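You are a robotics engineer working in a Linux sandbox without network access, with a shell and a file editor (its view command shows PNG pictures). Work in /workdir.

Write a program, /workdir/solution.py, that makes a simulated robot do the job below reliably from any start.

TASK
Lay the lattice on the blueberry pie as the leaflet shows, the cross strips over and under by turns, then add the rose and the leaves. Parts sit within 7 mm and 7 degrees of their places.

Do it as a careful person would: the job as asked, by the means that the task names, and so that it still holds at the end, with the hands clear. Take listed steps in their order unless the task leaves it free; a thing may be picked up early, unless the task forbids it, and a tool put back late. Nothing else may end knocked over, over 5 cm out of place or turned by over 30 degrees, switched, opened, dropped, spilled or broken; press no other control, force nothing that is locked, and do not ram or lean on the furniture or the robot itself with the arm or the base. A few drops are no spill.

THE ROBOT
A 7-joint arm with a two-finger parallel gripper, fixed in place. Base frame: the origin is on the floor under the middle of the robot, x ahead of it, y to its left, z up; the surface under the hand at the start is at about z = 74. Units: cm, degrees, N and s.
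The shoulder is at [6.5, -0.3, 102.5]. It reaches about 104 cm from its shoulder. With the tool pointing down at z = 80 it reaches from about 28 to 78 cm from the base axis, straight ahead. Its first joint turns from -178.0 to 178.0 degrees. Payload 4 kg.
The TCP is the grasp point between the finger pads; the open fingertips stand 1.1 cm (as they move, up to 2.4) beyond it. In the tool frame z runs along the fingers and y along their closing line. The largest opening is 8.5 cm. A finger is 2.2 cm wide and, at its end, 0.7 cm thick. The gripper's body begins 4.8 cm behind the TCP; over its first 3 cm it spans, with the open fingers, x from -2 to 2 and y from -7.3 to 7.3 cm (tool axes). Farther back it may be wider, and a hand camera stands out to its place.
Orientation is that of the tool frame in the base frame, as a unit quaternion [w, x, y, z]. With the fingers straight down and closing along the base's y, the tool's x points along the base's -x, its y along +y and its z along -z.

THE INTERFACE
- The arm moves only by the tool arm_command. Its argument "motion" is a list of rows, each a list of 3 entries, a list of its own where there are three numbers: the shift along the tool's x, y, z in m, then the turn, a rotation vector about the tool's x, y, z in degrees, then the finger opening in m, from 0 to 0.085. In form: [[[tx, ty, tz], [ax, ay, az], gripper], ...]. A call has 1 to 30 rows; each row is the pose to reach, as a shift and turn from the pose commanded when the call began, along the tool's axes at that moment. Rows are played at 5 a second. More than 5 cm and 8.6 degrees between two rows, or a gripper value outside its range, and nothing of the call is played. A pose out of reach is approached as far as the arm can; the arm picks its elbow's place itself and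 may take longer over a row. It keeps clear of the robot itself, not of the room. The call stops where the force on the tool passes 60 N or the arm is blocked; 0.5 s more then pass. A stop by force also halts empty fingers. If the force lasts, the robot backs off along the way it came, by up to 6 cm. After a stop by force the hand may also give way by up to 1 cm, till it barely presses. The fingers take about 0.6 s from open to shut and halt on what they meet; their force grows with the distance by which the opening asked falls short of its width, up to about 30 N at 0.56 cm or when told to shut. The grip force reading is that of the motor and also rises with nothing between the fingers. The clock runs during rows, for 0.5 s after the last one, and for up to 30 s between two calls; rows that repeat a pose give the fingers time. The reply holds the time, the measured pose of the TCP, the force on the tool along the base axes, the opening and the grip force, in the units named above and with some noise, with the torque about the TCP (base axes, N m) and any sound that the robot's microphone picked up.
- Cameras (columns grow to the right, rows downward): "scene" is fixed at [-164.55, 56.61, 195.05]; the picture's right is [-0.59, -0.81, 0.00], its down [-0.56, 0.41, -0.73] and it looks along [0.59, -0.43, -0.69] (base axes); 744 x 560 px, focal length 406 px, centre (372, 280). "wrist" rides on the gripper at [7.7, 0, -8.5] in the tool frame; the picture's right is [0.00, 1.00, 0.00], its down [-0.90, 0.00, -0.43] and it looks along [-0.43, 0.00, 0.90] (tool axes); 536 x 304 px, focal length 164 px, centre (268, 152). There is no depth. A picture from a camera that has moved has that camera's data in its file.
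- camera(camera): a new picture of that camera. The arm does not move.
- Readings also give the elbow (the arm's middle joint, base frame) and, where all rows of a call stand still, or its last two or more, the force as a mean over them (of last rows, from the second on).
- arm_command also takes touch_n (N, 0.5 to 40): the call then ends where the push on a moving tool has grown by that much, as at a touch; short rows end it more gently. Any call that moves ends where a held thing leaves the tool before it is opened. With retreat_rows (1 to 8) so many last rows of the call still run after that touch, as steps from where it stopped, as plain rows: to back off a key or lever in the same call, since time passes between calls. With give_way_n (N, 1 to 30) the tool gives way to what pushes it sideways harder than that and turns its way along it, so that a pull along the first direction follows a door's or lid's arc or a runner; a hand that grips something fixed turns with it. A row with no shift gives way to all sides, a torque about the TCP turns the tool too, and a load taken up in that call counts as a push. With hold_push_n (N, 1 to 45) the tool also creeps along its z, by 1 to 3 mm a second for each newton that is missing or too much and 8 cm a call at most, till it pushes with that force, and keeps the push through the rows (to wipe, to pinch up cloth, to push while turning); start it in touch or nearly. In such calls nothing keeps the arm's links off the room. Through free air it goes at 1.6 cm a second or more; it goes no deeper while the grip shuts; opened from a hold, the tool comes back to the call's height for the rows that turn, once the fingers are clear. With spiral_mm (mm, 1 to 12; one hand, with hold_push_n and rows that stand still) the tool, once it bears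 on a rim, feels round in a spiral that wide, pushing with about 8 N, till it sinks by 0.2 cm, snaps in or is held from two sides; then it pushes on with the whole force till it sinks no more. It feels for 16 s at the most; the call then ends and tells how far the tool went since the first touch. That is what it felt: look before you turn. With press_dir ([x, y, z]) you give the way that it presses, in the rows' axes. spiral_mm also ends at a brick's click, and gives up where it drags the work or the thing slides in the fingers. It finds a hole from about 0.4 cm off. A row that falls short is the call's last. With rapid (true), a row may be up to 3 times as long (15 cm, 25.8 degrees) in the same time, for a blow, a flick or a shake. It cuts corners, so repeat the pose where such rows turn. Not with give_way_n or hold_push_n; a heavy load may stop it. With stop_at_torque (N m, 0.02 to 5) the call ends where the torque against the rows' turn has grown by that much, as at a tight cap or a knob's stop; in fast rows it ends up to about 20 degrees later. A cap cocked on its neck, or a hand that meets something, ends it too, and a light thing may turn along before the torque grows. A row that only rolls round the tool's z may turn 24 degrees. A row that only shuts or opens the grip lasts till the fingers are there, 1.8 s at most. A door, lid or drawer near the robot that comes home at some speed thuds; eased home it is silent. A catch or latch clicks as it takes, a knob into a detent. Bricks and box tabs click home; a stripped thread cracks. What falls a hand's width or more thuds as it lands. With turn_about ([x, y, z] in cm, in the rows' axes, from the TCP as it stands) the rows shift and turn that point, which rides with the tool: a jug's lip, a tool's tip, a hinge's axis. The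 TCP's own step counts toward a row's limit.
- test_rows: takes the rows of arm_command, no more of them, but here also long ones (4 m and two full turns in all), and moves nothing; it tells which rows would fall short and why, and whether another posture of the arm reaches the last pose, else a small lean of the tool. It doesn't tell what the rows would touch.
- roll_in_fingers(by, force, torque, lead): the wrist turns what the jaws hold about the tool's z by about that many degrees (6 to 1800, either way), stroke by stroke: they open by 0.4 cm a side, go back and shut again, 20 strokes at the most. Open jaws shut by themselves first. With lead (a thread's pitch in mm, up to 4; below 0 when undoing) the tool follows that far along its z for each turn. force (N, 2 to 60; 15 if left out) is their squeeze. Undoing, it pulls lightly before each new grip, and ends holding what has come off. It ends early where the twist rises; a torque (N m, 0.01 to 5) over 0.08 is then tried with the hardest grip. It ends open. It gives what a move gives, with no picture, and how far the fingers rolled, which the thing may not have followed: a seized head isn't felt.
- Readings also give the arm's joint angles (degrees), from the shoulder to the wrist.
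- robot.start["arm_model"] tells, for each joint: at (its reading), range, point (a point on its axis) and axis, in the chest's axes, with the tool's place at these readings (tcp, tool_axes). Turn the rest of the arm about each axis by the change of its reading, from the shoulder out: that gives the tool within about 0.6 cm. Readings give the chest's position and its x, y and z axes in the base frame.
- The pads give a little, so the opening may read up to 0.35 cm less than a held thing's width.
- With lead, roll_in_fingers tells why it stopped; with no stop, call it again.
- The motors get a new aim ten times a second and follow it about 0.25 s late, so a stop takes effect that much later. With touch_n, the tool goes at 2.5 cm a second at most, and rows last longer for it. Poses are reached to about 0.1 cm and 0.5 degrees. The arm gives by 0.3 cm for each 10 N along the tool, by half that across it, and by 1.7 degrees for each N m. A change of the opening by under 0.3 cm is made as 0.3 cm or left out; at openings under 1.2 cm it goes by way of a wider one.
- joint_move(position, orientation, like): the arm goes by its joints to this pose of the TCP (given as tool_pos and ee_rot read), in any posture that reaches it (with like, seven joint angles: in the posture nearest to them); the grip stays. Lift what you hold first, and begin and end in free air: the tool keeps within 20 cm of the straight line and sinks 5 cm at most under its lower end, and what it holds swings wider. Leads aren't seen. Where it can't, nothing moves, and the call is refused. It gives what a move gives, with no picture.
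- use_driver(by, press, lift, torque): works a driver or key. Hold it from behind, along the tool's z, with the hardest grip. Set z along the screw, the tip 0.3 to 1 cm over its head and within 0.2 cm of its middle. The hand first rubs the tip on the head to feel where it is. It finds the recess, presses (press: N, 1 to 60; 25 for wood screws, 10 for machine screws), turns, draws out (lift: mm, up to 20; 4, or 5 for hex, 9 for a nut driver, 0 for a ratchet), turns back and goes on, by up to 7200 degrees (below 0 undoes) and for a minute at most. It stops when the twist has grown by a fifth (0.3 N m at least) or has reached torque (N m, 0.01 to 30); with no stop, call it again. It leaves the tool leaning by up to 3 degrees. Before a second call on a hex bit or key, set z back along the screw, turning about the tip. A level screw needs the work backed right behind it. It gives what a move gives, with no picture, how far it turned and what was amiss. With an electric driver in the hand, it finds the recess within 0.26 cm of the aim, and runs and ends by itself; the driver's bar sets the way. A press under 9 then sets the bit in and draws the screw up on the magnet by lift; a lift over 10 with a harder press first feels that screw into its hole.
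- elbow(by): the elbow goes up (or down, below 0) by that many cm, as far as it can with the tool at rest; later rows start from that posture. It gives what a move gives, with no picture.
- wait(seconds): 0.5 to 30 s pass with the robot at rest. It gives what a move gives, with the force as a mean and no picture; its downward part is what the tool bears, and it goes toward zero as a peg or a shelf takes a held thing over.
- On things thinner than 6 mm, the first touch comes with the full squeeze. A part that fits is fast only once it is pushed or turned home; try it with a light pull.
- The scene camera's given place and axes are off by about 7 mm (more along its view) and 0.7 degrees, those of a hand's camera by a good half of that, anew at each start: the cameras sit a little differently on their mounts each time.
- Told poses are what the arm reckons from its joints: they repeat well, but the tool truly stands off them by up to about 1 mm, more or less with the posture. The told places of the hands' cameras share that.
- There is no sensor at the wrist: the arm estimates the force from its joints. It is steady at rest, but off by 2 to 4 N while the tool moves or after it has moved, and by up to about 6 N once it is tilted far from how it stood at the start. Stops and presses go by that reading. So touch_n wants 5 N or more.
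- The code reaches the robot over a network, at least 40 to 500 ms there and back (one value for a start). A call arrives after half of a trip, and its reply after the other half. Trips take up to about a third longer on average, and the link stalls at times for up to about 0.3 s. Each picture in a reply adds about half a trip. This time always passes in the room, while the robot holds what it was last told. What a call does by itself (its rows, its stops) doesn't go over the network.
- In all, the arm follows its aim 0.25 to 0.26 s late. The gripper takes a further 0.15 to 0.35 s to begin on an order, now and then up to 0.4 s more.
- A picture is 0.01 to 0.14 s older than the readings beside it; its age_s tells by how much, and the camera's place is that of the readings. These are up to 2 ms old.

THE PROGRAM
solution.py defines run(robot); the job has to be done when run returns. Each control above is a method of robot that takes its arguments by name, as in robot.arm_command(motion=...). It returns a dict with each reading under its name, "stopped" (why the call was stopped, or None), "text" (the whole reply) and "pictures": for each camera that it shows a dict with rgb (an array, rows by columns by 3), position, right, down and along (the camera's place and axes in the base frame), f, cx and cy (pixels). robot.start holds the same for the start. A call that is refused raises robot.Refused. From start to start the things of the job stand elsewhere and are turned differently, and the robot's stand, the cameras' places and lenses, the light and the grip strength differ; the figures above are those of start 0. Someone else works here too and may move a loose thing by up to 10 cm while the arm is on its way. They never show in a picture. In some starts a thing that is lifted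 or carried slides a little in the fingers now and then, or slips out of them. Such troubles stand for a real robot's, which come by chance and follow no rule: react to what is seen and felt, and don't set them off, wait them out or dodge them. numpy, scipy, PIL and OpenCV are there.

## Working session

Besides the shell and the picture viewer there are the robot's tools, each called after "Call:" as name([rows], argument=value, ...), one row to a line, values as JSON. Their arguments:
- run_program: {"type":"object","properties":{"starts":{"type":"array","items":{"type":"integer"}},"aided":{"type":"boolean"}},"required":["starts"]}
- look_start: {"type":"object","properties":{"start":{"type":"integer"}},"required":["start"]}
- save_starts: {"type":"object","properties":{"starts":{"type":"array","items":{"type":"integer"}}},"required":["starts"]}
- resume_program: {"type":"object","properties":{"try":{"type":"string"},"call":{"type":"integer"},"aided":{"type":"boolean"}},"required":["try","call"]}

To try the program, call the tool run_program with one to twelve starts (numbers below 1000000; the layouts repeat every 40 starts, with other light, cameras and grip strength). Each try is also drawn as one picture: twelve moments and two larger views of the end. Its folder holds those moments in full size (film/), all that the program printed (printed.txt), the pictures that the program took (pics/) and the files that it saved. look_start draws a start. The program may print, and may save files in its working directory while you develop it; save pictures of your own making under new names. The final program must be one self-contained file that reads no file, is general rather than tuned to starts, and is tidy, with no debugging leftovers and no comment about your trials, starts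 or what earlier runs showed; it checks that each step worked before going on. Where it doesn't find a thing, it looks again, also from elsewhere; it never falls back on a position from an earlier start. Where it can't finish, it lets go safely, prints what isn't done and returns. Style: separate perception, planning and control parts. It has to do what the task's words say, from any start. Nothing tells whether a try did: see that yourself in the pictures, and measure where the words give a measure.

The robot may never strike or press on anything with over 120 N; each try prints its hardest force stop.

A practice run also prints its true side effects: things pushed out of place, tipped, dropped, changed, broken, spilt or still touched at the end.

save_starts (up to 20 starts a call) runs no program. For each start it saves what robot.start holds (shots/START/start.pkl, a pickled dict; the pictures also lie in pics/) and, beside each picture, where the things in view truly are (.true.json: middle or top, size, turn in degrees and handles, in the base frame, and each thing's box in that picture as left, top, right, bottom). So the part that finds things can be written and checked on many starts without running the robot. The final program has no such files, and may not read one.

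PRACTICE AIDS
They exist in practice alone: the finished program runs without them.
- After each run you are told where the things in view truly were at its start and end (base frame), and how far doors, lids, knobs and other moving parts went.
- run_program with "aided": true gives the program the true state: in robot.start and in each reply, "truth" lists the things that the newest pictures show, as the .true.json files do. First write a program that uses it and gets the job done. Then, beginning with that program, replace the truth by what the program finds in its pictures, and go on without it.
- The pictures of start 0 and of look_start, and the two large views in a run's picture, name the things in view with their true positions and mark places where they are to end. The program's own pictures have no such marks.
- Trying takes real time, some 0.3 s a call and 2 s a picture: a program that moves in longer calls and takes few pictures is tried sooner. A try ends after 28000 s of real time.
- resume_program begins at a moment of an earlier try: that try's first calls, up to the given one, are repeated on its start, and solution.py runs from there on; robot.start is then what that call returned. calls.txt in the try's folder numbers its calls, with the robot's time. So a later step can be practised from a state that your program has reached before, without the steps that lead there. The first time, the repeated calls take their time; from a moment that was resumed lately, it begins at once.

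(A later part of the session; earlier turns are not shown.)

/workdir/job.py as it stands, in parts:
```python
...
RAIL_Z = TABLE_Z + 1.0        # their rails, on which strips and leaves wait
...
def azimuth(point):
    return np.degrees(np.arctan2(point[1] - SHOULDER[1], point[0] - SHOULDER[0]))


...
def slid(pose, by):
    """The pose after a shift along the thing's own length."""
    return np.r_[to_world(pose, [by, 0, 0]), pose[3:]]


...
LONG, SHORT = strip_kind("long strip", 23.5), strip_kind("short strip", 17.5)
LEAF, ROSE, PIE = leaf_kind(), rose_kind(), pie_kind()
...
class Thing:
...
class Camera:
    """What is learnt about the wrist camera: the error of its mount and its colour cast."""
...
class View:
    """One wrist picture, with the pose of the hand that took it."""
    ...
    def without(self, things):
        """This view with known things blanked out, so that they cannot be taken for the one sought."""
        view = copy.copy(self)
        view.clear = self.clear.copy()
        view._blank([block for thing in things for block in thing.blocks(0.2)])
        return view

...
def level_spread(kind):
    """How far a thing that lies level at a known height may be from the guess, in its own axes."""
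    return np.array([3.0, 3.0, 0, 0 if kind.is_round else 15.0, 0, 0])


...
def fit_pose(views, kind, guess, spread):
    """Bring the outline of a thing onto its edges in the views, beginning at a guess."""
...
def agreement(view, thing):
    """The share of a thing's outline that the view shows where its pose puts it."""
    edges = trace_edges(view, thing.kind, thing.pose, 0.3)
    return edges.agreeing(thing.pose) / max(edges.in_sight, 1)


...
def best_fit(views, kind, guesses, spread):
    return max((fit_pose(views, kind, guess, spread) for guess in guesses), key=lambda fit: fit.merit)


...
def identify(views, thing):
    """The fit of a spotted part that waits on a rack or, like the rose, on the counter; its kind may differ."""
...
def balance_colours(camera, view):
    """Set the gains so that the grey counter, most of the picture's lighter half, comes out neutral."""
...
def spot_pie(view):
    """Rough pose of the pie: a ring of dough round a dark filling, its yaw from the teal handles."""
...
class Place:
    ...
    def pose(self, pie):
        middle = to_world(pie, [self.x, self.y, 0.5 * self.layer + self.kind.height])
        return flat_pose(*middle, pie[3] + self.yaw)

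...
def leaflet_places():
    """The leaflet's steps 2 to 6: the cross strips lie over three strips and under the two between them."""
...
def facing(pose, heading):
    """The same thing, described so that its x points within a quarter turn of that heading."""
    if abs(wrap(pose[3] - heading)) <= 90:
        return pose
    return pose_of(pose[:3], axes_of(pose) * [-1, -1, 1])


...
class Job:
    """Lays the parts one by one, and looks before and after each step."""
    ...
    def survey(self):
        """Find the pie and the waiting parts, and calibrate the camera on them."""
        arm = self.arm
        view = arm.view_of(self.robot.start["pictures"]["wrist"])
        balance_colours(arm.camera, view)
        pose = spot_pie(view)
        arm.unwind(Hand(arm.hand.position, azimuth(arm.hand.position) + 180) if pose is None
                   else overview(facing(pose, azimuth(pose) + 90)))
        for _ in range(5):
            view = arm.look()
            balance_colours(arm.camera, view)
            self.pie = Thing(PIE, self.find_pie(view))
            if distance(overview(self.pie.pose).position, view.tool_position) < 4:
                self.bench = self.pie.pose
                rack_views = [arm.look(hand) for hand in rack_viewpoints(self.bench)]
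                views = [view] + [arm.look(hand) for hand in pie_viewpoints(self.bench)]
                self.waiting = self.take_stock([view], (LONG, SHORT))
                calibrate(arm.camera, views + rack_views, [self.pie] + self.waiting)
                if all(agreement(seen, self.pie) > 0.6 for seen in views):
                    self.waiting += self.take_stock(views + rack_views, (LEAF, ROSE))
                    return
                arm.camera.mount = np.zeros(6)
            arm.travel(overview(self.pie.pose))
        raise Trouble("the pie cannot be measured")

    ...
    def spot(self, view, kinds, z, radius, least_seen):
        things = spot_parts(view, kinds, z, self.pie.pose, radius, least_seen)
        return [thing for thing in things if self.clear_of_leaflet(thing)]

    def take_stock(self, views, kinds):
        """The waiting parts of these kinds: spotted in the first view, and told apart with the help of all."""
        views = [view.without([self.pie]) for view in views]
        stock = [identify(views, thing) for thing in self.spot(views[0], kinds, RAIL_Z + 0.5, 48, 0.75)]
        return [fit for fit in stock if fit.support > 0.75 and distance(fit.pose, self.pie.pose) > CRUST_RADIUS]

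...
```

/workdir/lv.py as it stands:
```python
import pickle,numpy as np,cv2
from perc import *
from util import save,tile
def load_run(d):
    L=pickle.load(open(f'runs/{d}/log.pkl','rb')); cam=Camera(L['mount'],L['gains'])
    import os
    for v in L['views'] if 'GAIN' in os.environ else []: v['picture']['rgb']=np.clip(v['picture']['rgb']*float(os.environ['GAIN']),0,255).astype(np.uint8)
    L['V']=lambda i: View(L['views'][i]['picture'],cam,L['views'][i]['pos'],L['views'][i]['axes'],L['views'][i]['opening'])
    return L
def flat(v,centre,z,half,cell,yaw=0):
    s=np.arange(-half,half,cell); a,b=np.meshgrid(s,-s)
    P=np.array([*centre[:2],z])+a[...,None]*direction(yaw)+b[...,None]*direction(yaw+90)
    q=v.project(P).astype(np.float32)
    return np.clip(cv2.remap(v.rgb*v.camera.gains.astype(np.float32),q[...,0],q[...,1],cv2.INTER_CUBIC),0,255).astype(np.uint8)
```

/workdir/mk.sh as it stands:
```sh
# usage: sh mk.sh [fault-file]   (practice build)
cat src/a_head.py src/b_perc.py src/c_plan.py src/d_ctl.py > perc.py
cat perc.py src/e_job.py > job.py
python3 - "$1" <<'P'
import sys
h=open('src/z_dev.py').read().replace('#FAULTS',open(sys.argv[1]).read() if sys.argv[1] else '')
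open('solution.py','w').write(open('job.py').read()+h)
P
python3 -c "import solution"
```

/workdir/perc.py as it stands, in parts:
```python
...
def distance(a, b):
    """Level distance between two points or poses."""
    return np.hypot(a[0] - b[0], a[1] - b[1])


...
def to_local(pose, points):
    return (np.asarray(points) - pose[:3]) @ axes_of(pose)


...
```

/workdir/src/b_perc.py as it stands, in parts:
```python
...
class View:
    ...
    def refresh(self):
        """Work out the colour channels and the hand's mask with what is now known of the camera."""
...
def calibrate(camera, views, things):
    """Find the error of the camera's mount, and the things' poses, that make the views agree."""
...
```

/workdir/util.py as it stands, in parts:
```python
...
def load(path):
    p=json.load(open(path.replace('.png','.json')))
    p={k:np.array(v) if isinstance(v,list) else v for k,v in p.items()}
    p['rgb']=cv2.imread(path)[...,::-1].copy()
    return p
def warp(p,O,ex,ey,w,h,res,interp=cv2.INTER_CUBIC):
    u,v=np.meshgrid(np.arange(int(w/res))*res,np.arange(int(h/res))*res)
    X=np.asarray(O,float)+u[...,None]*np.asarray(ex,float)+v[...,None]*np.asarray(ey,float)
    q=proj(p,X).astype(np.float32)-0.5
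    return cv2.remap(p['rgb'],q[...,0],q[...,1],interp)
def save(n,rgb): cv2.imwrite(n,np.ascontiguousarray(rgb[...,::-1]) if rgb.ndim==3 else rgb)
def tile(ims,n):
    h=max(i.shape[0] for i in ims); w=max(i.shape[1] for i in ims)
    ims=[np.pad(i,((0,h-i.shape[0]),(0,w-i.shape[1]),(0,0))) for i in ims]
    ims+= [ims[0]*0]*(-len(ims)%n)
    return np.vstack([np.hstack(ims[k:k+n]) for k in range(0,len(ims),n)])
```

```bash
cd /workdir && cat util.py | head -60; ls runs/054_start40046 runs/054_start40046/film; ls runs/054_start40046/pics | wc -l;  ls runs/054_start40046/pics | head -8; head -30 runs/054_start40046/calls.txt | cut -c1-200
```

```text
import pickle,json,cv2,numpy as np
def start(i): return pickle.load(open(f'shots/{i}/start.pkl','rb'))
def ray(p,u,v):
    d=np.array(p['along'])+np.array(p['right'])*(u-p['cx'])/p['f']+np.array(p['down'])*(v-p['cy'])/p['f']
    return np.array(p['position']),d
def hit(p,u,v,z):
    o,d=ray(p,u,v); return o+d*(z-o[2])/d[2]
def proj(p,X):
    d=np.asarray(X,float)-p['position']
    z=d@p['along']
    return np.stack([p['cx']+p['f']*(d@p['right'])/z,p['cy']+p['f']*(d@p['down'])/z],-1)
def tri(rays):
    A=np.zeros((3,3));b=np.zeros(3)
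    for o,d in rays:
        d=d/np.linalg.norm(d);M=np.eye(3)-np.outer(d,d);A+=M;b+=M@o
    return np.linalg.solve(A,b)
def load(path):
    p=json.load(open(path.replace('.png','.json')))
    p={k:np.array(v) if isinstance(v,list) else v for k,v in p.items()}
    p['rgb']=cv2.imread(path)[...,::-1].copy()
    return p
def warp(p,O,ex,ey,w,h,res,interp=cv2.INTER_CUBIC):
    u,v=np.meshgrid(np.arange(int(w/res))*res,np.arange(int(h/res))*res)
    X=np.asarray(O,float)+u[...,None]*np.asarray(ex,float)+v[...,None]*np.asarray(ey,float)
    q=proj(p,X).astype(np.float32)-0.5
    return cv2.remap(p['rgb'],q[...,0],q[...,1],interp)
def save(n,rgb): cv2.imwrite(n,np.ascontiguousarray(rgb[...,::-1]) if rgb.ndim==3 else rgb)
def tile(ims,n):
    h=max(i.shape[0] for i in ims); w=max(i.shape[1] for i in ims)
    ims=[np.pad(i,((0,h-i.shape[0]),(0,w-i.shape[1]),(0,0))) for i in ims]
    ims+= [ims[0]*0]*(-len(ims)%n)
    return np.vstack([np.hstack(ims[k:k+n]) for k in range(0,len(ims),n)])
runs/054_start40046:
calls.txt
film
film.png
pics
printed.txt
solution.py

runs/054_start40046/film:
00_0s.png
01_48s.png
02_78s.png
03_102s.png
04_132s.png
05_166s.png
06_235s.png
07_311s.png
08_383s.png
09_486s.png
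10_638s.png
11_777s.png
312
000_scene.json
000_scene.png
000_wrist.json
000_wrist.png
003_wrist.json
003_wrist.png
005_wrist.json
005_wrist.png
1 8.4 s joint_move
2 8.8 s camera
3 11.4 s arm_command
4 11.8 s camera
5 15.2 s arm_command
6 15.6 s camera
7 19.8 s arm_command
8 20.1 s camera
9 24.2 s arm_command
10 24.6 s camera
11 28.9 s arm_command
12 29.2 s camera
13 47.6 s arm_command
14 48.0 s camera
15 50.0 s arm_command
16 51.6 s arm_command
17 53.1 s arm_command
18 54.5 s arm_command
19 54.9 s camera
20 57.3 s arm_command
21 57.6 s camera
22 59.2 s arm_command
23 60.8 s arm_command
24 62.1 s arm_command
25 63.8 s arm_command
26 64.1 s camera
27 67.3 s arm_command
28 67.7 s camera
29 69.6 s arm_command
30 71.3 s arm_command
```

View /workdir/runs/054_start40046/film.png

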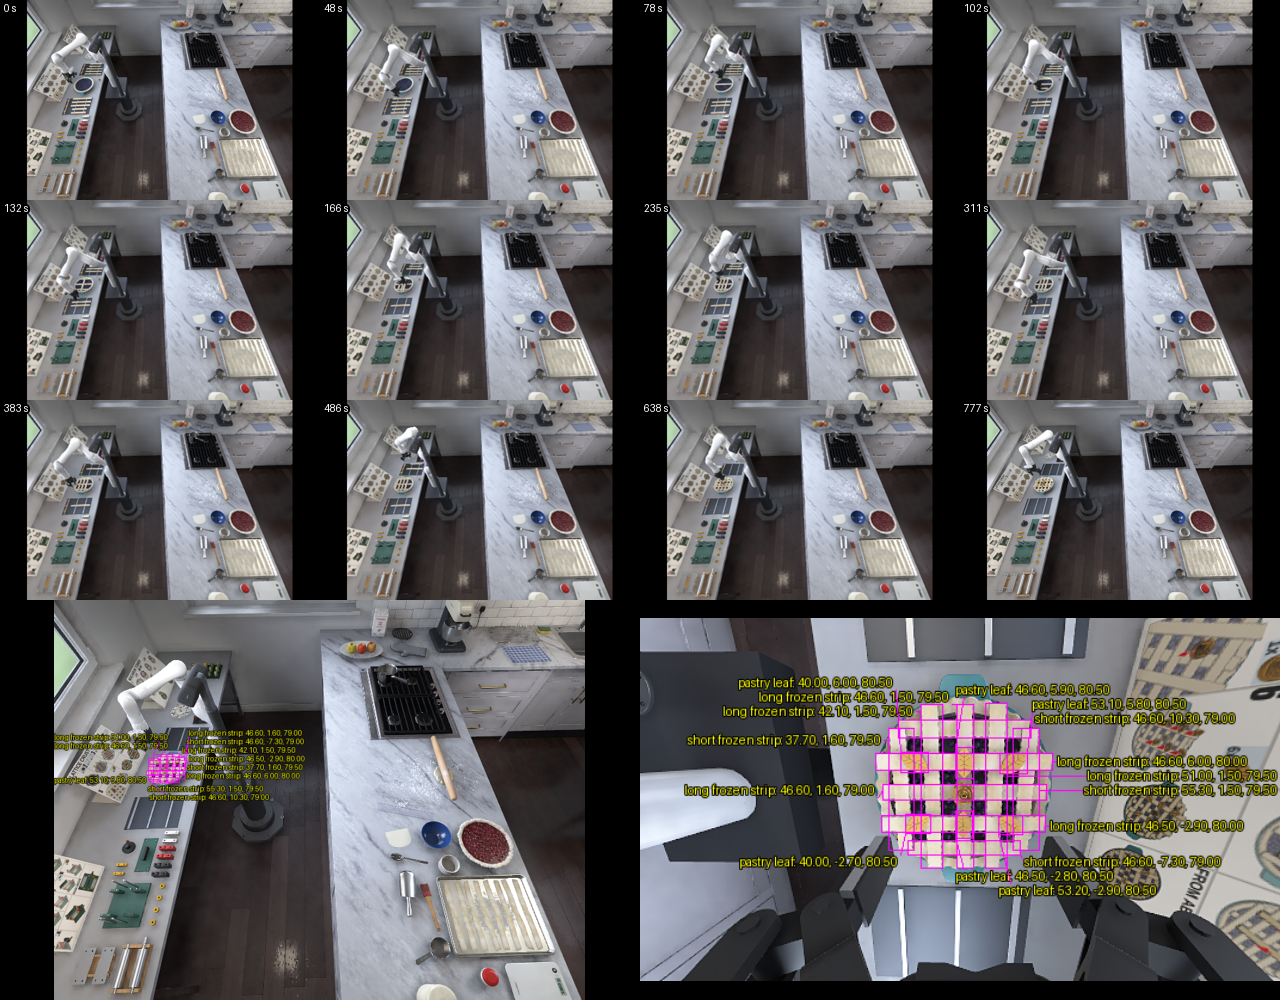

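```bash
cd /workdir && python3 - <<'P'
import glob,cv2,numpy as np
from util import *
fs=sorted(glob.glob('runs/054_start40046/pics/*_wrist.png'))
print(len(fs))
for k,f in enumerate(fs):
    p=load(f)
    if 28<=k<125: print(k,f[-13:-10],np.round(p['position'],0).astype(int).tolist(),end=' | ')
ims=[]
for f in fs[30:54]:
    im=load(f)['rgb']; im=cv2.resize(im,None,fx=0.75,fy=0.75,interpolation=cv2.INTER_AREA)
    cv2.putText(im,f[-13:-10],(4,16),0,0.55,(255,0,0),2); ims.append(im)
save('v/f46a.png',tile(ims,4))
# finished pies laid flat at the height of the rose's top, cross on the lattice's true middle
mid={40003:(46.55,11.55,0),40046:(46.6,1.55,0),40089:(51.6,16.5,0),40132:(35.35,37.6,45),40175:(31.75,48.1,45),40218:(35.4,37.5,45),40261:(51.55,11.5,0),40304:(51.55,11.5,0),40347:(42.45,37.5,45),40390:(42.35,37.5,45),40433:(41.55,11.45,0),40479:(46.5,11.5,0)}
ims=[]
for s,(x,y,a) in mid.items():
    f=sorted(glob.glob(f'runs/054_start{s}/pics/*_wrist.png'))[-2]
    p=load(f); a=np.radians(a); ex=np.array([np.sin(a),-np.cos(a),0]); ey=np.array([-np.cos(a),-np.sin(a),0])
    im=warp(p,np.array([x,y,81.1])-14*ex-14*ey,ex,ey,28,28,0.07).copy()
    cv2.circle(im,(200,200),int(2.2/0.07),(0,255,0),1); cv2.drawMarker(im,(200,200),(0,0,255),0,8)
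    cv2.putText(im,str(s),(4,16),0,0.55,(255,0,0),2); ims.append(im)
save('v/final12.png',tile(ims,4))
P
```

```text
155
28 109 [48, -25, 93] | 29 112 [42, 12, 92] | 30 117 [42, 9, 98] | 31 120 [52, 2, 114] | 32 122 [53, 2, 102] | 33 125 [58, 6, 98] | 34 127 [54, 1, 98] | 35 129 [62, 11, 98] | 36 131 [47, 14, 98] | 37 133 [47, 20, 98] | 38 136 [48, 8, 98] | 39 138 [46, 17, 94] | 40 140 [45, 23, 94] | 41 142 [47, 11, 94] | 42 145 [48, 7, 102] | 43 147 [49, -4, 102] | 44 150 [51, 2, 102] | 45 152 [46, 7, 102] | 46 155 [47, -4, 102] | 47 157 [50, -18, 102] | 48 160 [58, -45, 94] | 49 162 [55, -40, 94] | 50 164 [58, -45, 94] | 51 166 [50, 21, 102] | 52 169 [49, -36, 102] | 53 171 [49, 40, 102] | 54 174 [52, 32, 94] | 55 176 [52, 32, 94] | 56 178 [52, 26, 94] | 57 180 [52, 38, 94] | 58 182 [48, -30, 94] | 59 184 [48, -30, 94] | 60 186 [48, -36, 94] | 61 189 [48, -24, 94] | 62 191 [45, -35, 94] | 63 193 [45, -35, 94] | 64 195 [45, -41, 94] | 65 197 [45, -29, 94] | 66 199 [48, -35, 94] | 67 201 [48, -29, 94] | 68 204 [48, -41, 94] | 69 209 [48, -35, 93] | 70 211 [55, 12, 93] | 71 217 [55, 9, 98] | 72 219 [52, 2, 114] | 73 221 [52, 2, 102] | 74 223 [58, 7, 98] | 75 226 [55, 2, 98] | 76 228 [61, 12, 98] | 77 230 [47, 14, 98] | 78 232 [47, 20, 98] | 79 234 [47, 8, 98] | 80 236 [46, 17, 94] | 81 238 [45, 23, 94] | 82 240 [47, 11, 94] | 83 243 [49, 7, 102] | 84 245 [49, -4, 102] | 85 247 [51, 2, 102] | 86 250 [46, 7, 102] | 87 252 [47, -4, 102] | 88 254 [50, -18, 102] | 89 257 [59, -46, 94] | 90 259 [55, -41, 94] | 91 261 [58, -46, 94] | 92 263 [58, -48, 94] | 93 265 [55, -42, 94] | 94 267 [56, -47, 94] | 95 269 [50, 21, 102] | 96 272 [49, -36, 102] | 97 274 [49, 40, 102] | 98 276 [52, 32, 94] | 99 278 [52, 32, 94] | 100 280 [52, 26, 94] | 101 282 [52, 38, 94] | 102 285 [48, -30, 94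] | 103 287 [48, -30, 94] | 104 289 [48, -36, 94] | 105 291 [48, -24, 94] | 106 293 [45, -40, 94] | 107 295 [45, -40, 94] | 108 297 [45, -34, 94] | 109 299 [45, -46, 94] | 110 301 [48, -40, 94] | 111 303 [48, -34, 94] | 112 305 [47, -46, 94] | 113 311 [48, -40, 93] | 114 313 [38, 12, 93] | 115 318 [38, 9, 98] | 116 320 [48, -30, 94] | 117 325 [48, -30, 93] | 118 327 [57, -3, 93] | 119 333 [54, -3, 99] | 120 335 [52, 32, 94] | 121 340 [52, 32, 93] | 122 342 [57, 6, 93] | 123 347 [54, 6, 99] | 124 349 [36, -12, 90] | 
```

View /workdir/v/final12.png

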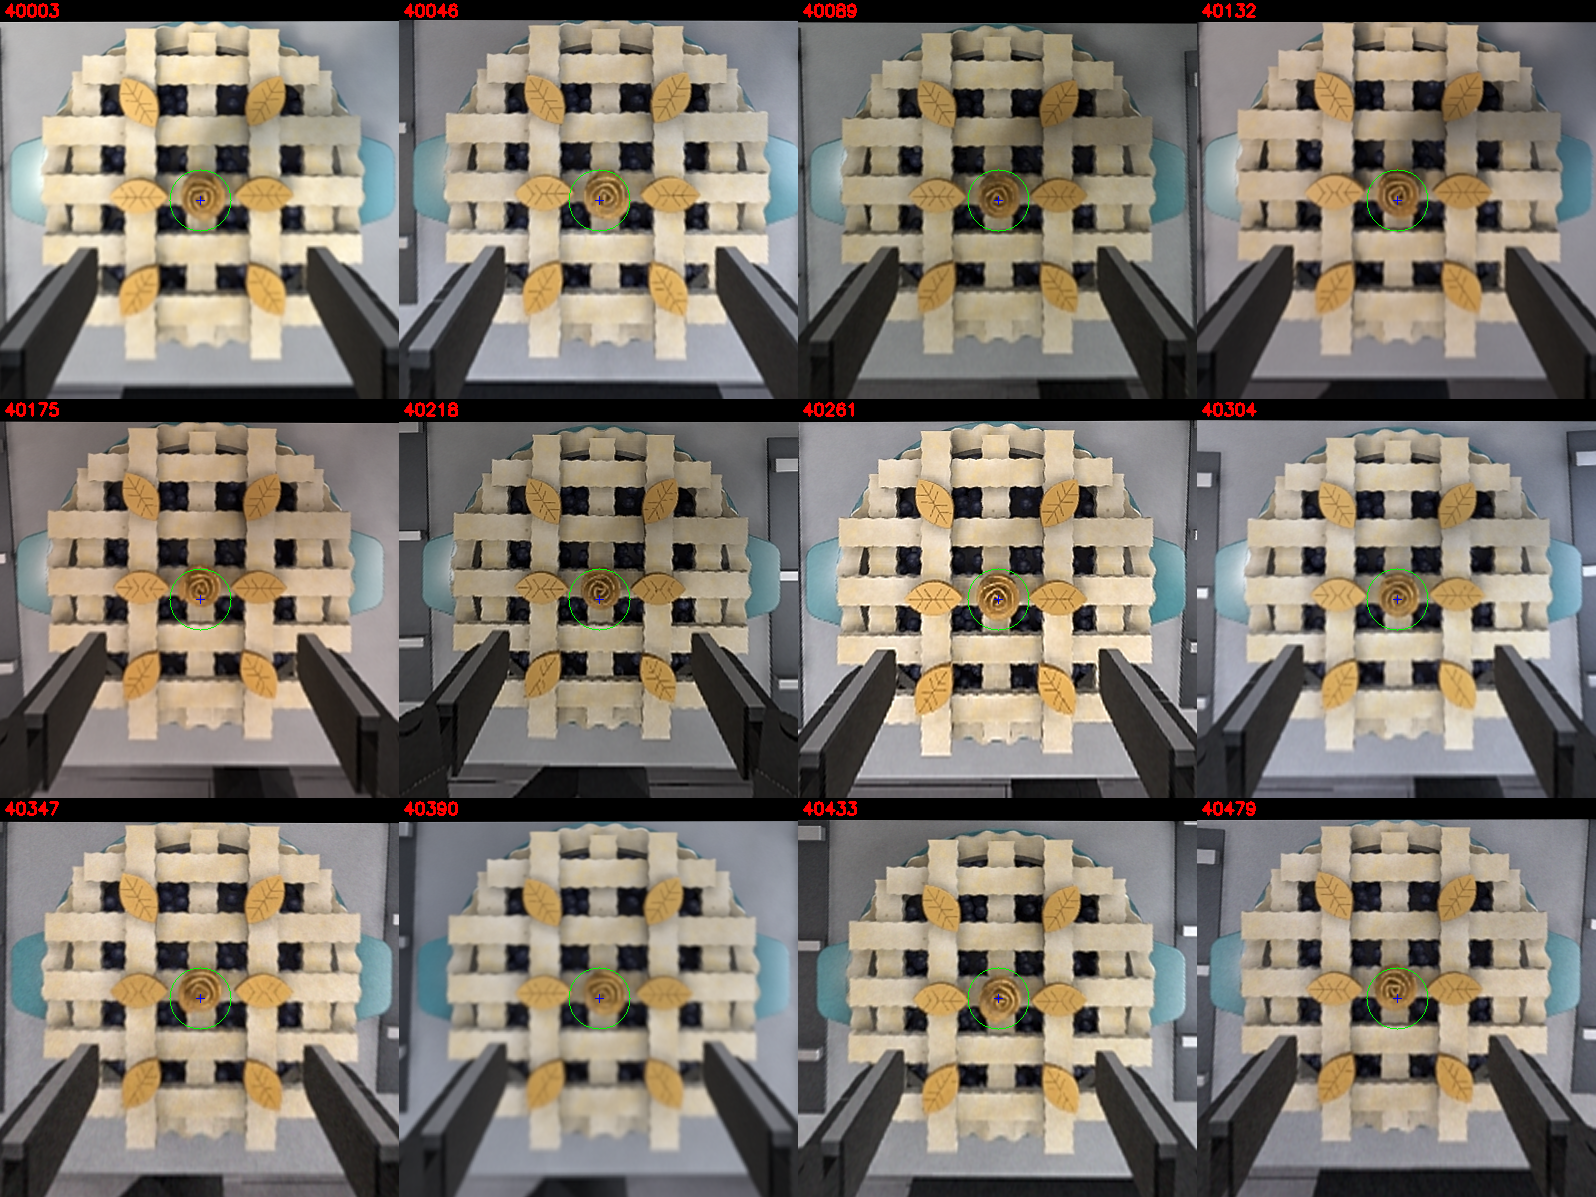

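View /workdir/v/f46a.png

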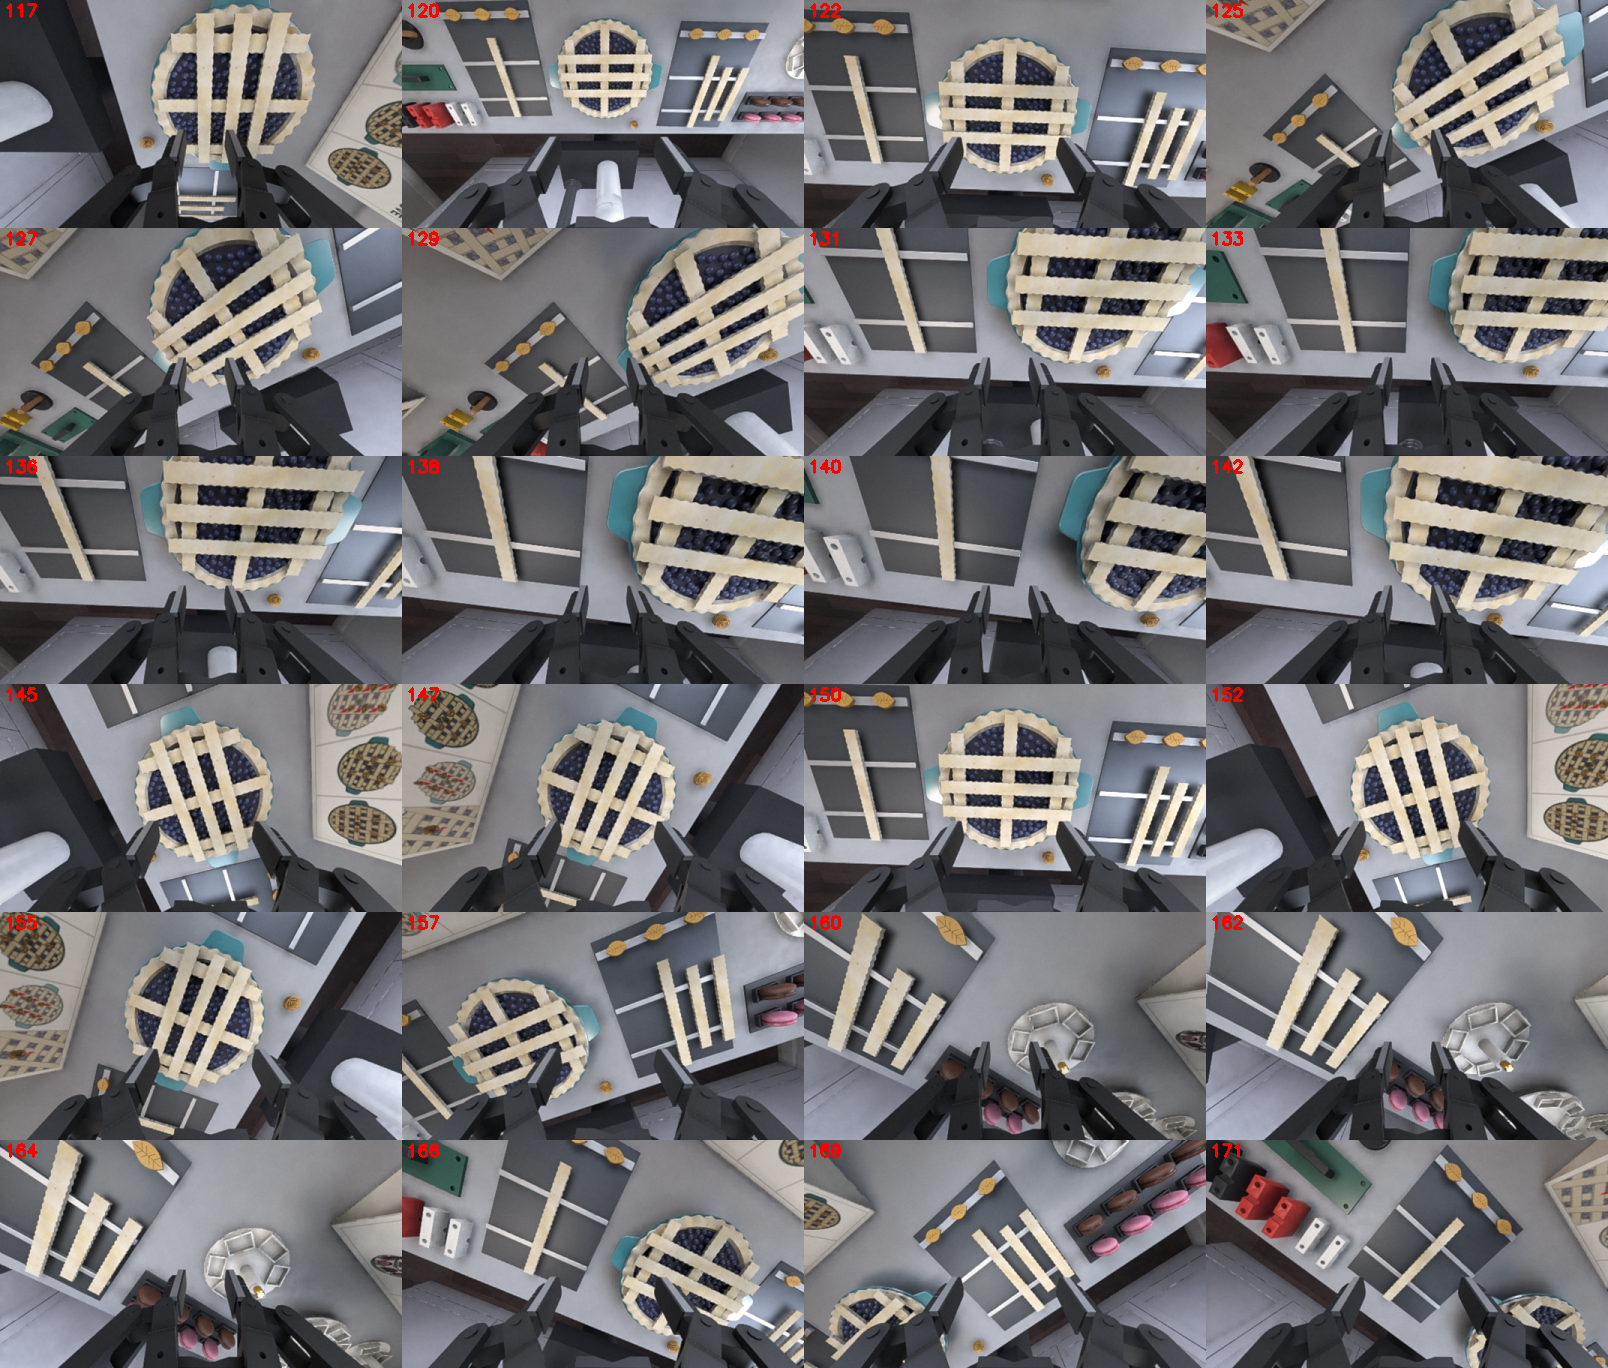

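```bash
cd /workdir && cat stockchk.py; cat survchk.py; cat restock.py | head -60
```

```text
# replay the stock taking on logged views, with an extra exposure gain
import sys,glob,pickle,importlib,numpy as np
from multiprocessing import Pool
J=importlib.import_module(sys.argv[1]); GAIN=float(sys.argv[2])
def one(d):
    L=pickle.load(open(f'runs/{d}/log.pkl','rb')); n=L['events'][0][1][0]; pie=L['events'][0][5][0][1]
    cam=J.Camera(); W=[L['views'][i] for i in (n-6,n-3,n-2,n-1,n-5,n-4)]
    V=[J.View({**v['picture'],'rgb':np.clip(v['picture']['rgb']*GAIN,0,255)},cam,v['pos'],v['axes'],v['opening']) for v in W]
    J.balance_colours(cam,V[0]); msg=[]
    p=J.spot_pie(V[0])
    if p is None or J.distance(p,pie)>1.2 or abs(J.wrap(p[3]-pie[3],180))>4: msg.append('PIE %s'%(p if p is None else (p-pie).round(1)))
    j=J.Job.__new__(J.Job); j.pie=J.Thing(J.PIE,pie); j.bench=pie
    S=j.take_stock(V[:1],(J.LONG,J.SHORT)); cam.mount=L['mount']; [v.refresh() for v in V]
    S+=j.take_stock(V,(J.LEAF,J.ROSE))
    T={(t['name'],tuple(t['centre'])) for v in W for t in v['truth'] or [] if ('strip' in t['name'] or 'pastry' in t['name'])}
    for f in S:
        m=[t for t in T if J.distance(t[1],f.pose)<1.5 and f.kind.name.split()[0] in t[0]]
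        if m: T-=set(m)
        else: msg.append('FALSE %s %s %.2f'%(f.kind.name[:5],J.to_local(pie,f.pose[:3])[:2].round(),f.support))
    msg+=['MISS %s %s'%(t[0][:5] if 'strip' in t[0] else t[0][7:],J.to_local(pie,t[1])[:2].round()) for t in T]
    return d,round((V[0].rgb[:180].min(2)>243).mean(),2),msg
ds={}
for p in sorted(glob.glob('runs/*/log.pkl')):
    d=p.split('/')[1]
    if int(d[:3])>=int(sys.argv[3]) and d!='032_start9009': ds[d.split('start')[1]]=d
R=Pool().map(one,list(ds.values())); print(len(R),'runs',sum(bool(r[2]) for r in R),'with errors',sum(len(r[2]) for r in R))
if len(sys.argv)<5:
  for d,c,m in R:
    if m: print(d[9:],c,'; '.join(m)[:230])
import sys,glob,pickle,numpy as np
from multiprocessing import Pool
from lv import *
def one(d):
    L=load_run(d); pie=Thing(PIE,L['events'][0][5][0][1])
    n=L['events'][0][1][0]
    ix=[n-6,n-3,n-2,n-1]
    return (min(agreement(L['V'](i),pie) for i in ix),d,n)
ds={}
for p in sorted(glob.glob('runs/*/log.pkl')):
    d=p.split('/')[1]
    if int(d[:3])>=int(sys.argv[1]): ds[d.split('start')[1]]=d
R=sorted(Pool().map(one,list(ds.values()))); print(len(R)); print([(round(float(a),2),b,c) for a,b,c in R[:15]])
# replay the survey's stock taking on logged views
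import sys,pickle,glob,numpy as np
import job
from job import *
def load(d):
    L=pickle.load(open(f'{d}/log.pkl','rb')); cam=Camera(L['mount'],L['gains'])
    V=[View(v['picture'],cam,v['pos'],v['axes'],v['opening']) for v in L['views'][:8]]
    j=Job.__new__(Job); j.pie=Thing(PIE,L['pie']); j.bench=L['pie']; j.done=[]; j.waiting=[]
    return L,V,j
if __name__=='__main__':
  for d in sys.argv[1:]:
    L,V,j=load(d); print(d)
    truth={(t['name'],tuple(t['centre'])) for v in L['views'][:7] for t in v['truth'] or []}
    for kinds,views in (((LONG,SHORT),V[1:2]),((LEAF,ROSE),V[1:7])):
        vs=[v.without([j.pie]) for v in views]
        for thing in spot_parts(vs[0],kinds,RAIL_Z+.5,j.pie.pose,55,.75):
            x,y,_,yaw=thing.pose[:4]
            fits=[fit_pose(vs,k,flat_pose(x,y,(TABLE_Z if k is ROSE else RAIL_Z)+k.height,yaw),level_spread(k)) for k in kinds]
            f=max(fits,key=lambda f:f.support+.1*(f.kind is thing.kind))
            t=min(truth,key=lambda t:distance(t[1],f.pose)); real=distance(t[1],f.pose)<1.5
            if not real or f.support<.88: print('  ',f.kind.name,to_local(j.pie.pose,f.pose[:3])[:2].round(1),'sup %.2f/%d'%(f.support,f.in_sight),t[0] if real else 'FALSE')
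```

```bash
cd /workdir && python3 - <<'P'
import glob,cv2,numpy as np
from util import *
fs=sorted(glob.glob('runs/054_start40046/pics/*_wrist.png'))
a=load(fs[1])['rgb']
big=cv2.resize(a[40:200,330:500],None,fx=4,fy=4,interpolation=cv2.INTER_CUBIC)
save('v/f46b.png',tile([tile([a,load(fs[3])['rgb']],1),big],2))
print(open(fs[1].replace('.png','.json')).read())
P
```

```text
{"position": [52.17, 1.9, 114.28], "right": [0.0014, -1.0, -0.0054], "down": [-0.9017, -0.0035, 0.4324], "along": [-0.4324, 0.0043, -0.9017], "f": 163.6, "cx": 268.0, "cy": 152.0, "age_s": 0.077}
```

View /workdir/v/f46b.png

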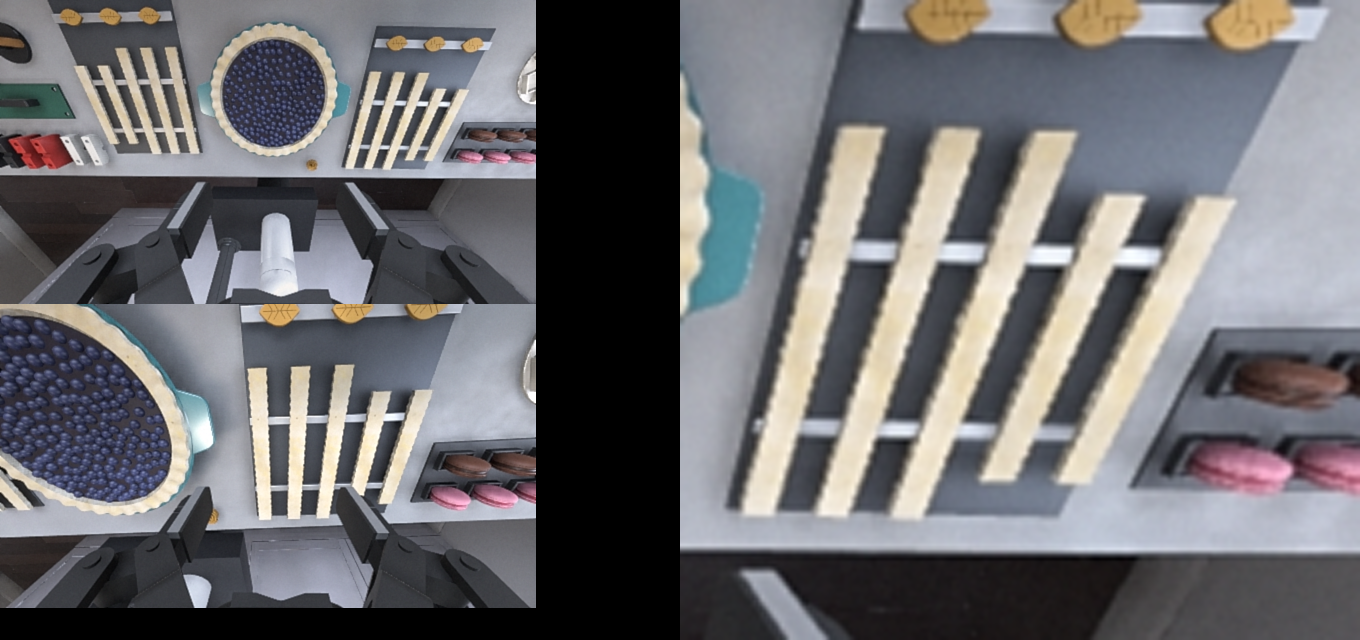

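```bash
cd /workdir && cat > rawview.py <<'P'
import glob,numpy as np
from util import load
C=np.array([[0,1,0],[-0.9015,0,-0.4328],[-0.4328,0,0.9015]]).T
def view(J,f,cam,opening=8.5):
    p=load(f); A=np.array([p['right'],p['down'],p['along']]).T; T=A@C.T
    return J.View(p,cam,p['position']-T@[7.7,0,-8.5],T,opening)
P
python3 - <<'P'
import glob,numpy as np, job as J
from job import *
from rawview import view
np.set_printoptions(suppress=True,precision=1)
fs=sorted(glob.glob('runs/054_start40046/pics/*_wrist.png'))
cam=Camera(); v=view(J,fs[1],cam); balance_colours(cam,v)
j=Job.__new__(Job); p=spot_pie(v); j.pie=Thing(PIE,facing(p,azimuth(p)+90)); j.bench=j.pie.pose
vs=[v.without([j.pie])]
for t in j.spot(vs[0],(LONG,SHORT),RAIL_Z+.5,48,.75):
    f=fit_pose(vs,t.kind,t.pose,level_spread(t.kind)); k=SHORT if t.kind is LONG else LONG
    r=best_fit(vs,k,[slid(f.pose,b) for b in(-3,3)],level_spread(k))
    print(t.kind.name,t.pose[:2],'fit',f.pose[:2],f.agreeing,f.in_sight,'rival',r.pose[:2],r.agreeing,r.in_sight,'->',identify(vs,t).kind.name)
P
```

```text
short strip [ 40. -41.] fit [ 40.3 -41.1] 73 83 rival [ 37.3 -41.1] 86 105 -> long strip
long strip [ 40.3 -25.7] fit [ 40.7 -25.8] 95 105 rival [ 37.2 -25.8] 73 83 -> long strip
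long strip [ 40.6 -20.6] fit [ 40.8 -20.7] 96 108 rival [ 37.2 -20.6] 76 87 -> long strip
long strip [ 40.3 -30.8] fit [ 40.6 -30.9] 95 105 rival [ 37.  -30.9] 73 83 -> long strip
short strip [ 40.3 -35.9] fit [ 40.4 -36.1] 72 83 rival [ 37.4 -36. ] 85 105 -> long strip
long strip [44.8 21.7] fit [45.1 21.7] 131 142 rival [41.7 21.6] 109 121 -> long strip
short strip [44.8 36.7] fit [44.8 37. ] 74 83 rival [41.9 36.9] 76 105 -> short strip
long strip [44.8 26.8] fit [45.  26.8] 94 105 rival [48.1 26.9] 73 83 -> long strip
short strip [44.5 41.8] fit [44.8 42. ] 76 83 rival [41.9 41.9] 76 105 -> short strip
long strip [44.8 31.6] fit [45.  31.9] 95 105 rival [41.6 31.8] 73 83 -> long strip
```

```bash
cd /workdir && cat > stockchk2.py <<'P'
import sys,glob,pickle,copy,numpy as np, job as J
from multiprocessing import Pool
GAIN=float(sys.argv[1])
def errs(S,T,pie):
    T=set(T); msg=[]
    for f in S:
        m=[t for t in T if J.distance(t[1],f.pose)<1.0 and f.kind.name.split()[0] in t[0]]
        if m: T-=set(m)
        else: msg.append('FALSE %s %s %.2f'%(f.kind.name[:5],J.to_local(pie,f.pose[:3])[:2].round(),f.support))
    return msg+['MISS %s %s'%(t[0][:5],J.to_local(pie,t[1])[:2].round()) for t in T]
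def one(d):
    L=pickle.load(open(f'runs/{d}/log.pkl','rb')); n=L['events'][0][1][0]; pie=L['events'][0][5][0][1]
    cam=J.Camera(); W=[L['views'][i] for i in (n-6,n-3,n-2,n-1,n-5,n-4)]
    T={(t['name'],tuple(t['centre'])) for v in W for t in v['truth'] or [] if 'strip' in t['name']}
    if not T: return None
    V=[J.View({**v['picture'],'rgb':np.clip(v['picture']['rgb']*GAIN,0,255)},cam,v['pos'],v['axes'],v['opening']) for v in W]
    J.balance_colours(cam,V[0]); [v.refresh() for v in V]
    j=J.Job.__new__(J.Job); j.pie=J.Thing(J.PIE,pie); j.bench=pie
    S=j.take_stock(V[:1],(J.LONG,J.SHORT)); J.calibrate(cam,V,[j.pie]+S)
    M=[v.without([j.pie]) for v in V]
    return d,[errs(x,T,pie) for x in (S,j.take_stock(V[:1],(J.LONG,J.SHORT)),j.take_stock(V,(J.LONG,J.SHORT)),[J.identify(M,s) for s in S])]
ds={}
for p in sorted(glob.glob('runs/*/log.pkl')):
    d=p.split('/')[1]
    if int(d[:3])>=int(sys.argv[2]) and d!='032_start9009': ds[d.split('start')[1]]=d
R=[r for r in Pool().map(one,list(ds.values())) if r]
for k,name in enumerate(('now','again, one view','again, all views','re-identify')):
    print(name,len(R),'runs',sum(bool(r[1][k]) for r in R),'with errors',sum(len(r[1][k]) for r in R))
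    for d,m in [r for r in R if r[1][k]][:8]: print('   ',d[9:],'; '.join(m[k])[:150])
P
nproc; export OMP_NUM_THREADS=1 OPENBLAS_NUM_THREADS=1; time python3 stockchk2.py 1.0 32
```

```text
2
Still running in the background as job /tmp/bash_jobs.1000/e86b1e3e7cb0 (pid 8206).
```

```bash
cat /tmp/bash_jobs.1000/e86b1e3e7cb0/stdout /tmp/bash_jobs.1000/e86b1e3e7cb0/stderr | cut -c1-220
```

```text
2
now 44 runs 8 with errors 19
    12008 MISS short [-42.   4.]
    12023 FALSE long  [-37.   9.] 0.76; MISS short [-36.   7.]; MISS short [-41.   6.]
    12096 MISS long  [21.  6.]; MISS long  [-22.   7.]
    39 FALSE short [20. 11.] 0.80; MISS short [-41.   3.]
    30000 FALSE long  [35.  9.] 0.83; FALSE long  [40.  9.] 0.81; MISS short [40.  6.]; MISS short [35.  6.]; MISS short [-41.   3.]; MISS long  [20.  6.]
    30046 MISS short [-41.   7.]; MISS long  [-21.   6.]; MISS long  [21.  2.]
    31026 MISS short [-41.   5.]
    31079 MISS short [-40.   3.]
again, one view 44 runs 8 with errors 11
    12008 MISS short [-42.   4.]
    12023 MISS short [-36.   7.]; MISS short [-41.   6.]
    12096 MISS long  [21.  6.]; MISS long  [-22.   7.]
    39 MISS short [-41.   3.]
    30000 MISS short [-41.   3.]; MISS long  [20.  6.]
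    30046 MISS short [-41.   7.]
    31026 MISS short [-41.   5.]
    31079 MISS short [-40.   3.]
again, all views 44 runs 6 with errors 6
    12008 MISS short [-42.   4.]
    12023 MISS short [-41.   6.]
    39 MISS short [-41.   3.]
    30000 MISS short [-41.   3.]
    31026 MISS short [-41.   5.]
    31079 MISS short [-40.   3.]
re-identify 44 runs 8 with errors 15
    12008 MISS short [-42.   4.]
    12023 FALSE long  [-37.   9.] 0.82; MISS short [-36.   7.]; MISS short [-41.   6.]
    12096 MISS long  [21.  6.]; MISS long  [-22.   7.]
    39 FALSE long  [20.  8.] 0.87; MISS short [-41.   3.]
    30000 MISS short [-41.   3.]; MISS long  [20.  6.]
    30046 MISS short [-41.   7.]; MISS long  [-21.   6.]; MISS long  [21.  2.]
    31026 MISS short [-41.   5.]
    31079 MISS short [-40.   3.]

real	14m21.658s
user	25m42.435s
sys	0m3.929s
```

```bash
cd /workdir && python3 - <<'P'
p='src/e_job.py'
s=open(p).read()
old='''                self.waiting = self.take_stock([view], (LONG, SHORT))
                calibrate(arm.camera, views + rack_views, [self.pie] + self.waiting)
                if all(agreement(seen, self.pie) > 0.6 for seen in views):
                    self.waiting += self.take_stock(views + rack_views, (LEAF, ROSE))
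                    return
'''
new='''                calibrate(arm.camera, views + rack_views, [self.pie] + self.take_stock([view], (LONG, SHORT)))
                if all(agreement(seen, self.pie) > 0.6 for seen in views):
                    for kinds in ((LONG, SHORT), (LEAF, ROSE)):
                        self.waiting += self.take_stock(views + rack_views, kinds)
                    return
'''
assert s.count(old)==1
open(p,'w').write(s.replace(old,new))
P
sh mk.sh && cp job.py solution.py && awk 'length>120' solution.py | wc -l
cat > rawstock.py <<'P'
import sys,glob,numpy as np, job as J
from job import *
from rawview import view
from multiprocessing import Pool
np.set_printoptions(suppress=True,precision=1)
def one(d):
    fs=sorted(glob.glob(d+'/pics/*_wrist.png'))
    cam=Camera(); V=[view(J,f,cam) for f in fs[:12]]
    k=max(i for i in range(1,5) if V[i].told_position[2]>110)
    V=[V[k+i] for i in (0,3,4,5,1,2)]; balance_colours(cam,V[0]); [v.refresh() for v in V]
    j=Job.__new__(Job); p=spot_pie(V[0]); j.pie=Thing(PIE,facing(p,azimuth(p)+90)); j.bench=j.pie.pose
    calibrate(cam,V,[j.pie]+j.take_stock(V[:1],(LONG,SHORT)))
    S=j.take_stock(V,(LONG,SHORT)); out=f"{d[-5:]} long {sum(s.kind is LONG for s in S)} short {sum(s.kind is SHORT for s in S)} min support {min(s.support for s in S):.2f}"
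    worst=(0,0)
    for f in fs[k+6:]:
        v=view(J,f,cam,3.8)
        for s in S:
            if s.kind is SHORT and distance(v.tool_position,s.pose)<2.5 and v.tool_position[2]>84.9:
                m=[v.without([j.pie]+[o for o in S if o is not s])]
                a=fit_pose(m,SHORT,s.pose,level_spread(SHORT))
                if a.support>.7:
                    r=best_fit(m,LONG,[slid(a.pose,b) for b in(-3,3)],level_spread(LONG)); worst=max(worst,(r.merit/a.merit,r.support-a.support))
    # rose against the middle of the six leaves, from the three last pictures
    E=[view(J,f,cam) for f in fs[-3:]]; P=[pl for pl in leaflet_places() if not pl.kind.is_strip]
    T=[Thing(pl.kind,pl.pose(j.pie.pose)) for pl in P]
    r=fit_pose([v.without(T[1:]) for v in E],ROSE,T[0].pose,level_spread(ROSE))
    return out+' close-view rival ratio %.2f (%.2f)'%worst+' rose %.2f %.2f sup %.2f'%(*r.pose[:2],r.support)
for r in Pool().map(one,sorted(glob.glob(f'runs/{sys.argv[1]}_*'))): print(r)
P
export OMP_NUM_THREADS=1 OPENBLAS_NUM_THREADS=1; time python3 rawstock.py 054
```

```text
0
40003 long 6 short 4 min support 0.96 close-view rival ratio 0.78 (-0.18) rose 46.52 11.49 sup 0.98
40046 long 6 short 4 min support 0.99 close-view rival ratio 0.79 (-0.17) rose 46.61 1.63 sup 0.96
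40089 long 6 short 4 min support 0.98 close-view rival ratio 0.77 (-0.19) rose 51.58 16.51 sup 0.97
40132 long 6 short 4 min support 0.97 close-view rival ratio 0.80 (-0.16) rose 35.33 37.59 sup 0.96
40175 long 6 short 4 min support 0.94 close-view rival ratio 0.78 (-0.18) rose 31.72 48.17 sup 0.96
40218 long 6 short 4 min support 0.98 close-view rival ratio 0.76 (-0.20) rose 35.45 37.49 sup 1.00
40261 long 6 short 4 min support 0.99 close-view rival ratio 0.79 (-0.17) rose 51.50 11.47 sup 0.99
40304 long 6 short 4 min support 0.98 close-view rival ratio 0.79 (-0.22) rose 51.57 11.50 sup 0.97
40347 long 6 short 4 min support 0.98 close-view rival ratio 0.79 (-0.17) rose 42.36 37.51 sup 0.93
40390 long 6 short 4 min support 0.94 close-view rival ratio 0.78 (-0.18) rose 42.45 37.27 sup 0.99
40433 long 6 short 4 min support 0.98 close-view rival ratio 0.75 (-0.21) rose 41.49 11.41 sup 0.94
40479 long 6 short 4 min support 0.98 close-view rival ratio 0.78 (-0.18) rose 46.60 11.42 sup 1.00
real	2m37.144s
user	4m58.573s
sys	0m1.341s
```

```bash
cd /workdir && cp job.py job_v24.py && rm -rf src_v24 && cp -r src src_v24 && cmp job.py solution.py && ls runs | grep -c "start41[0-9][0-9][0-9]"
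```

```text
0
```

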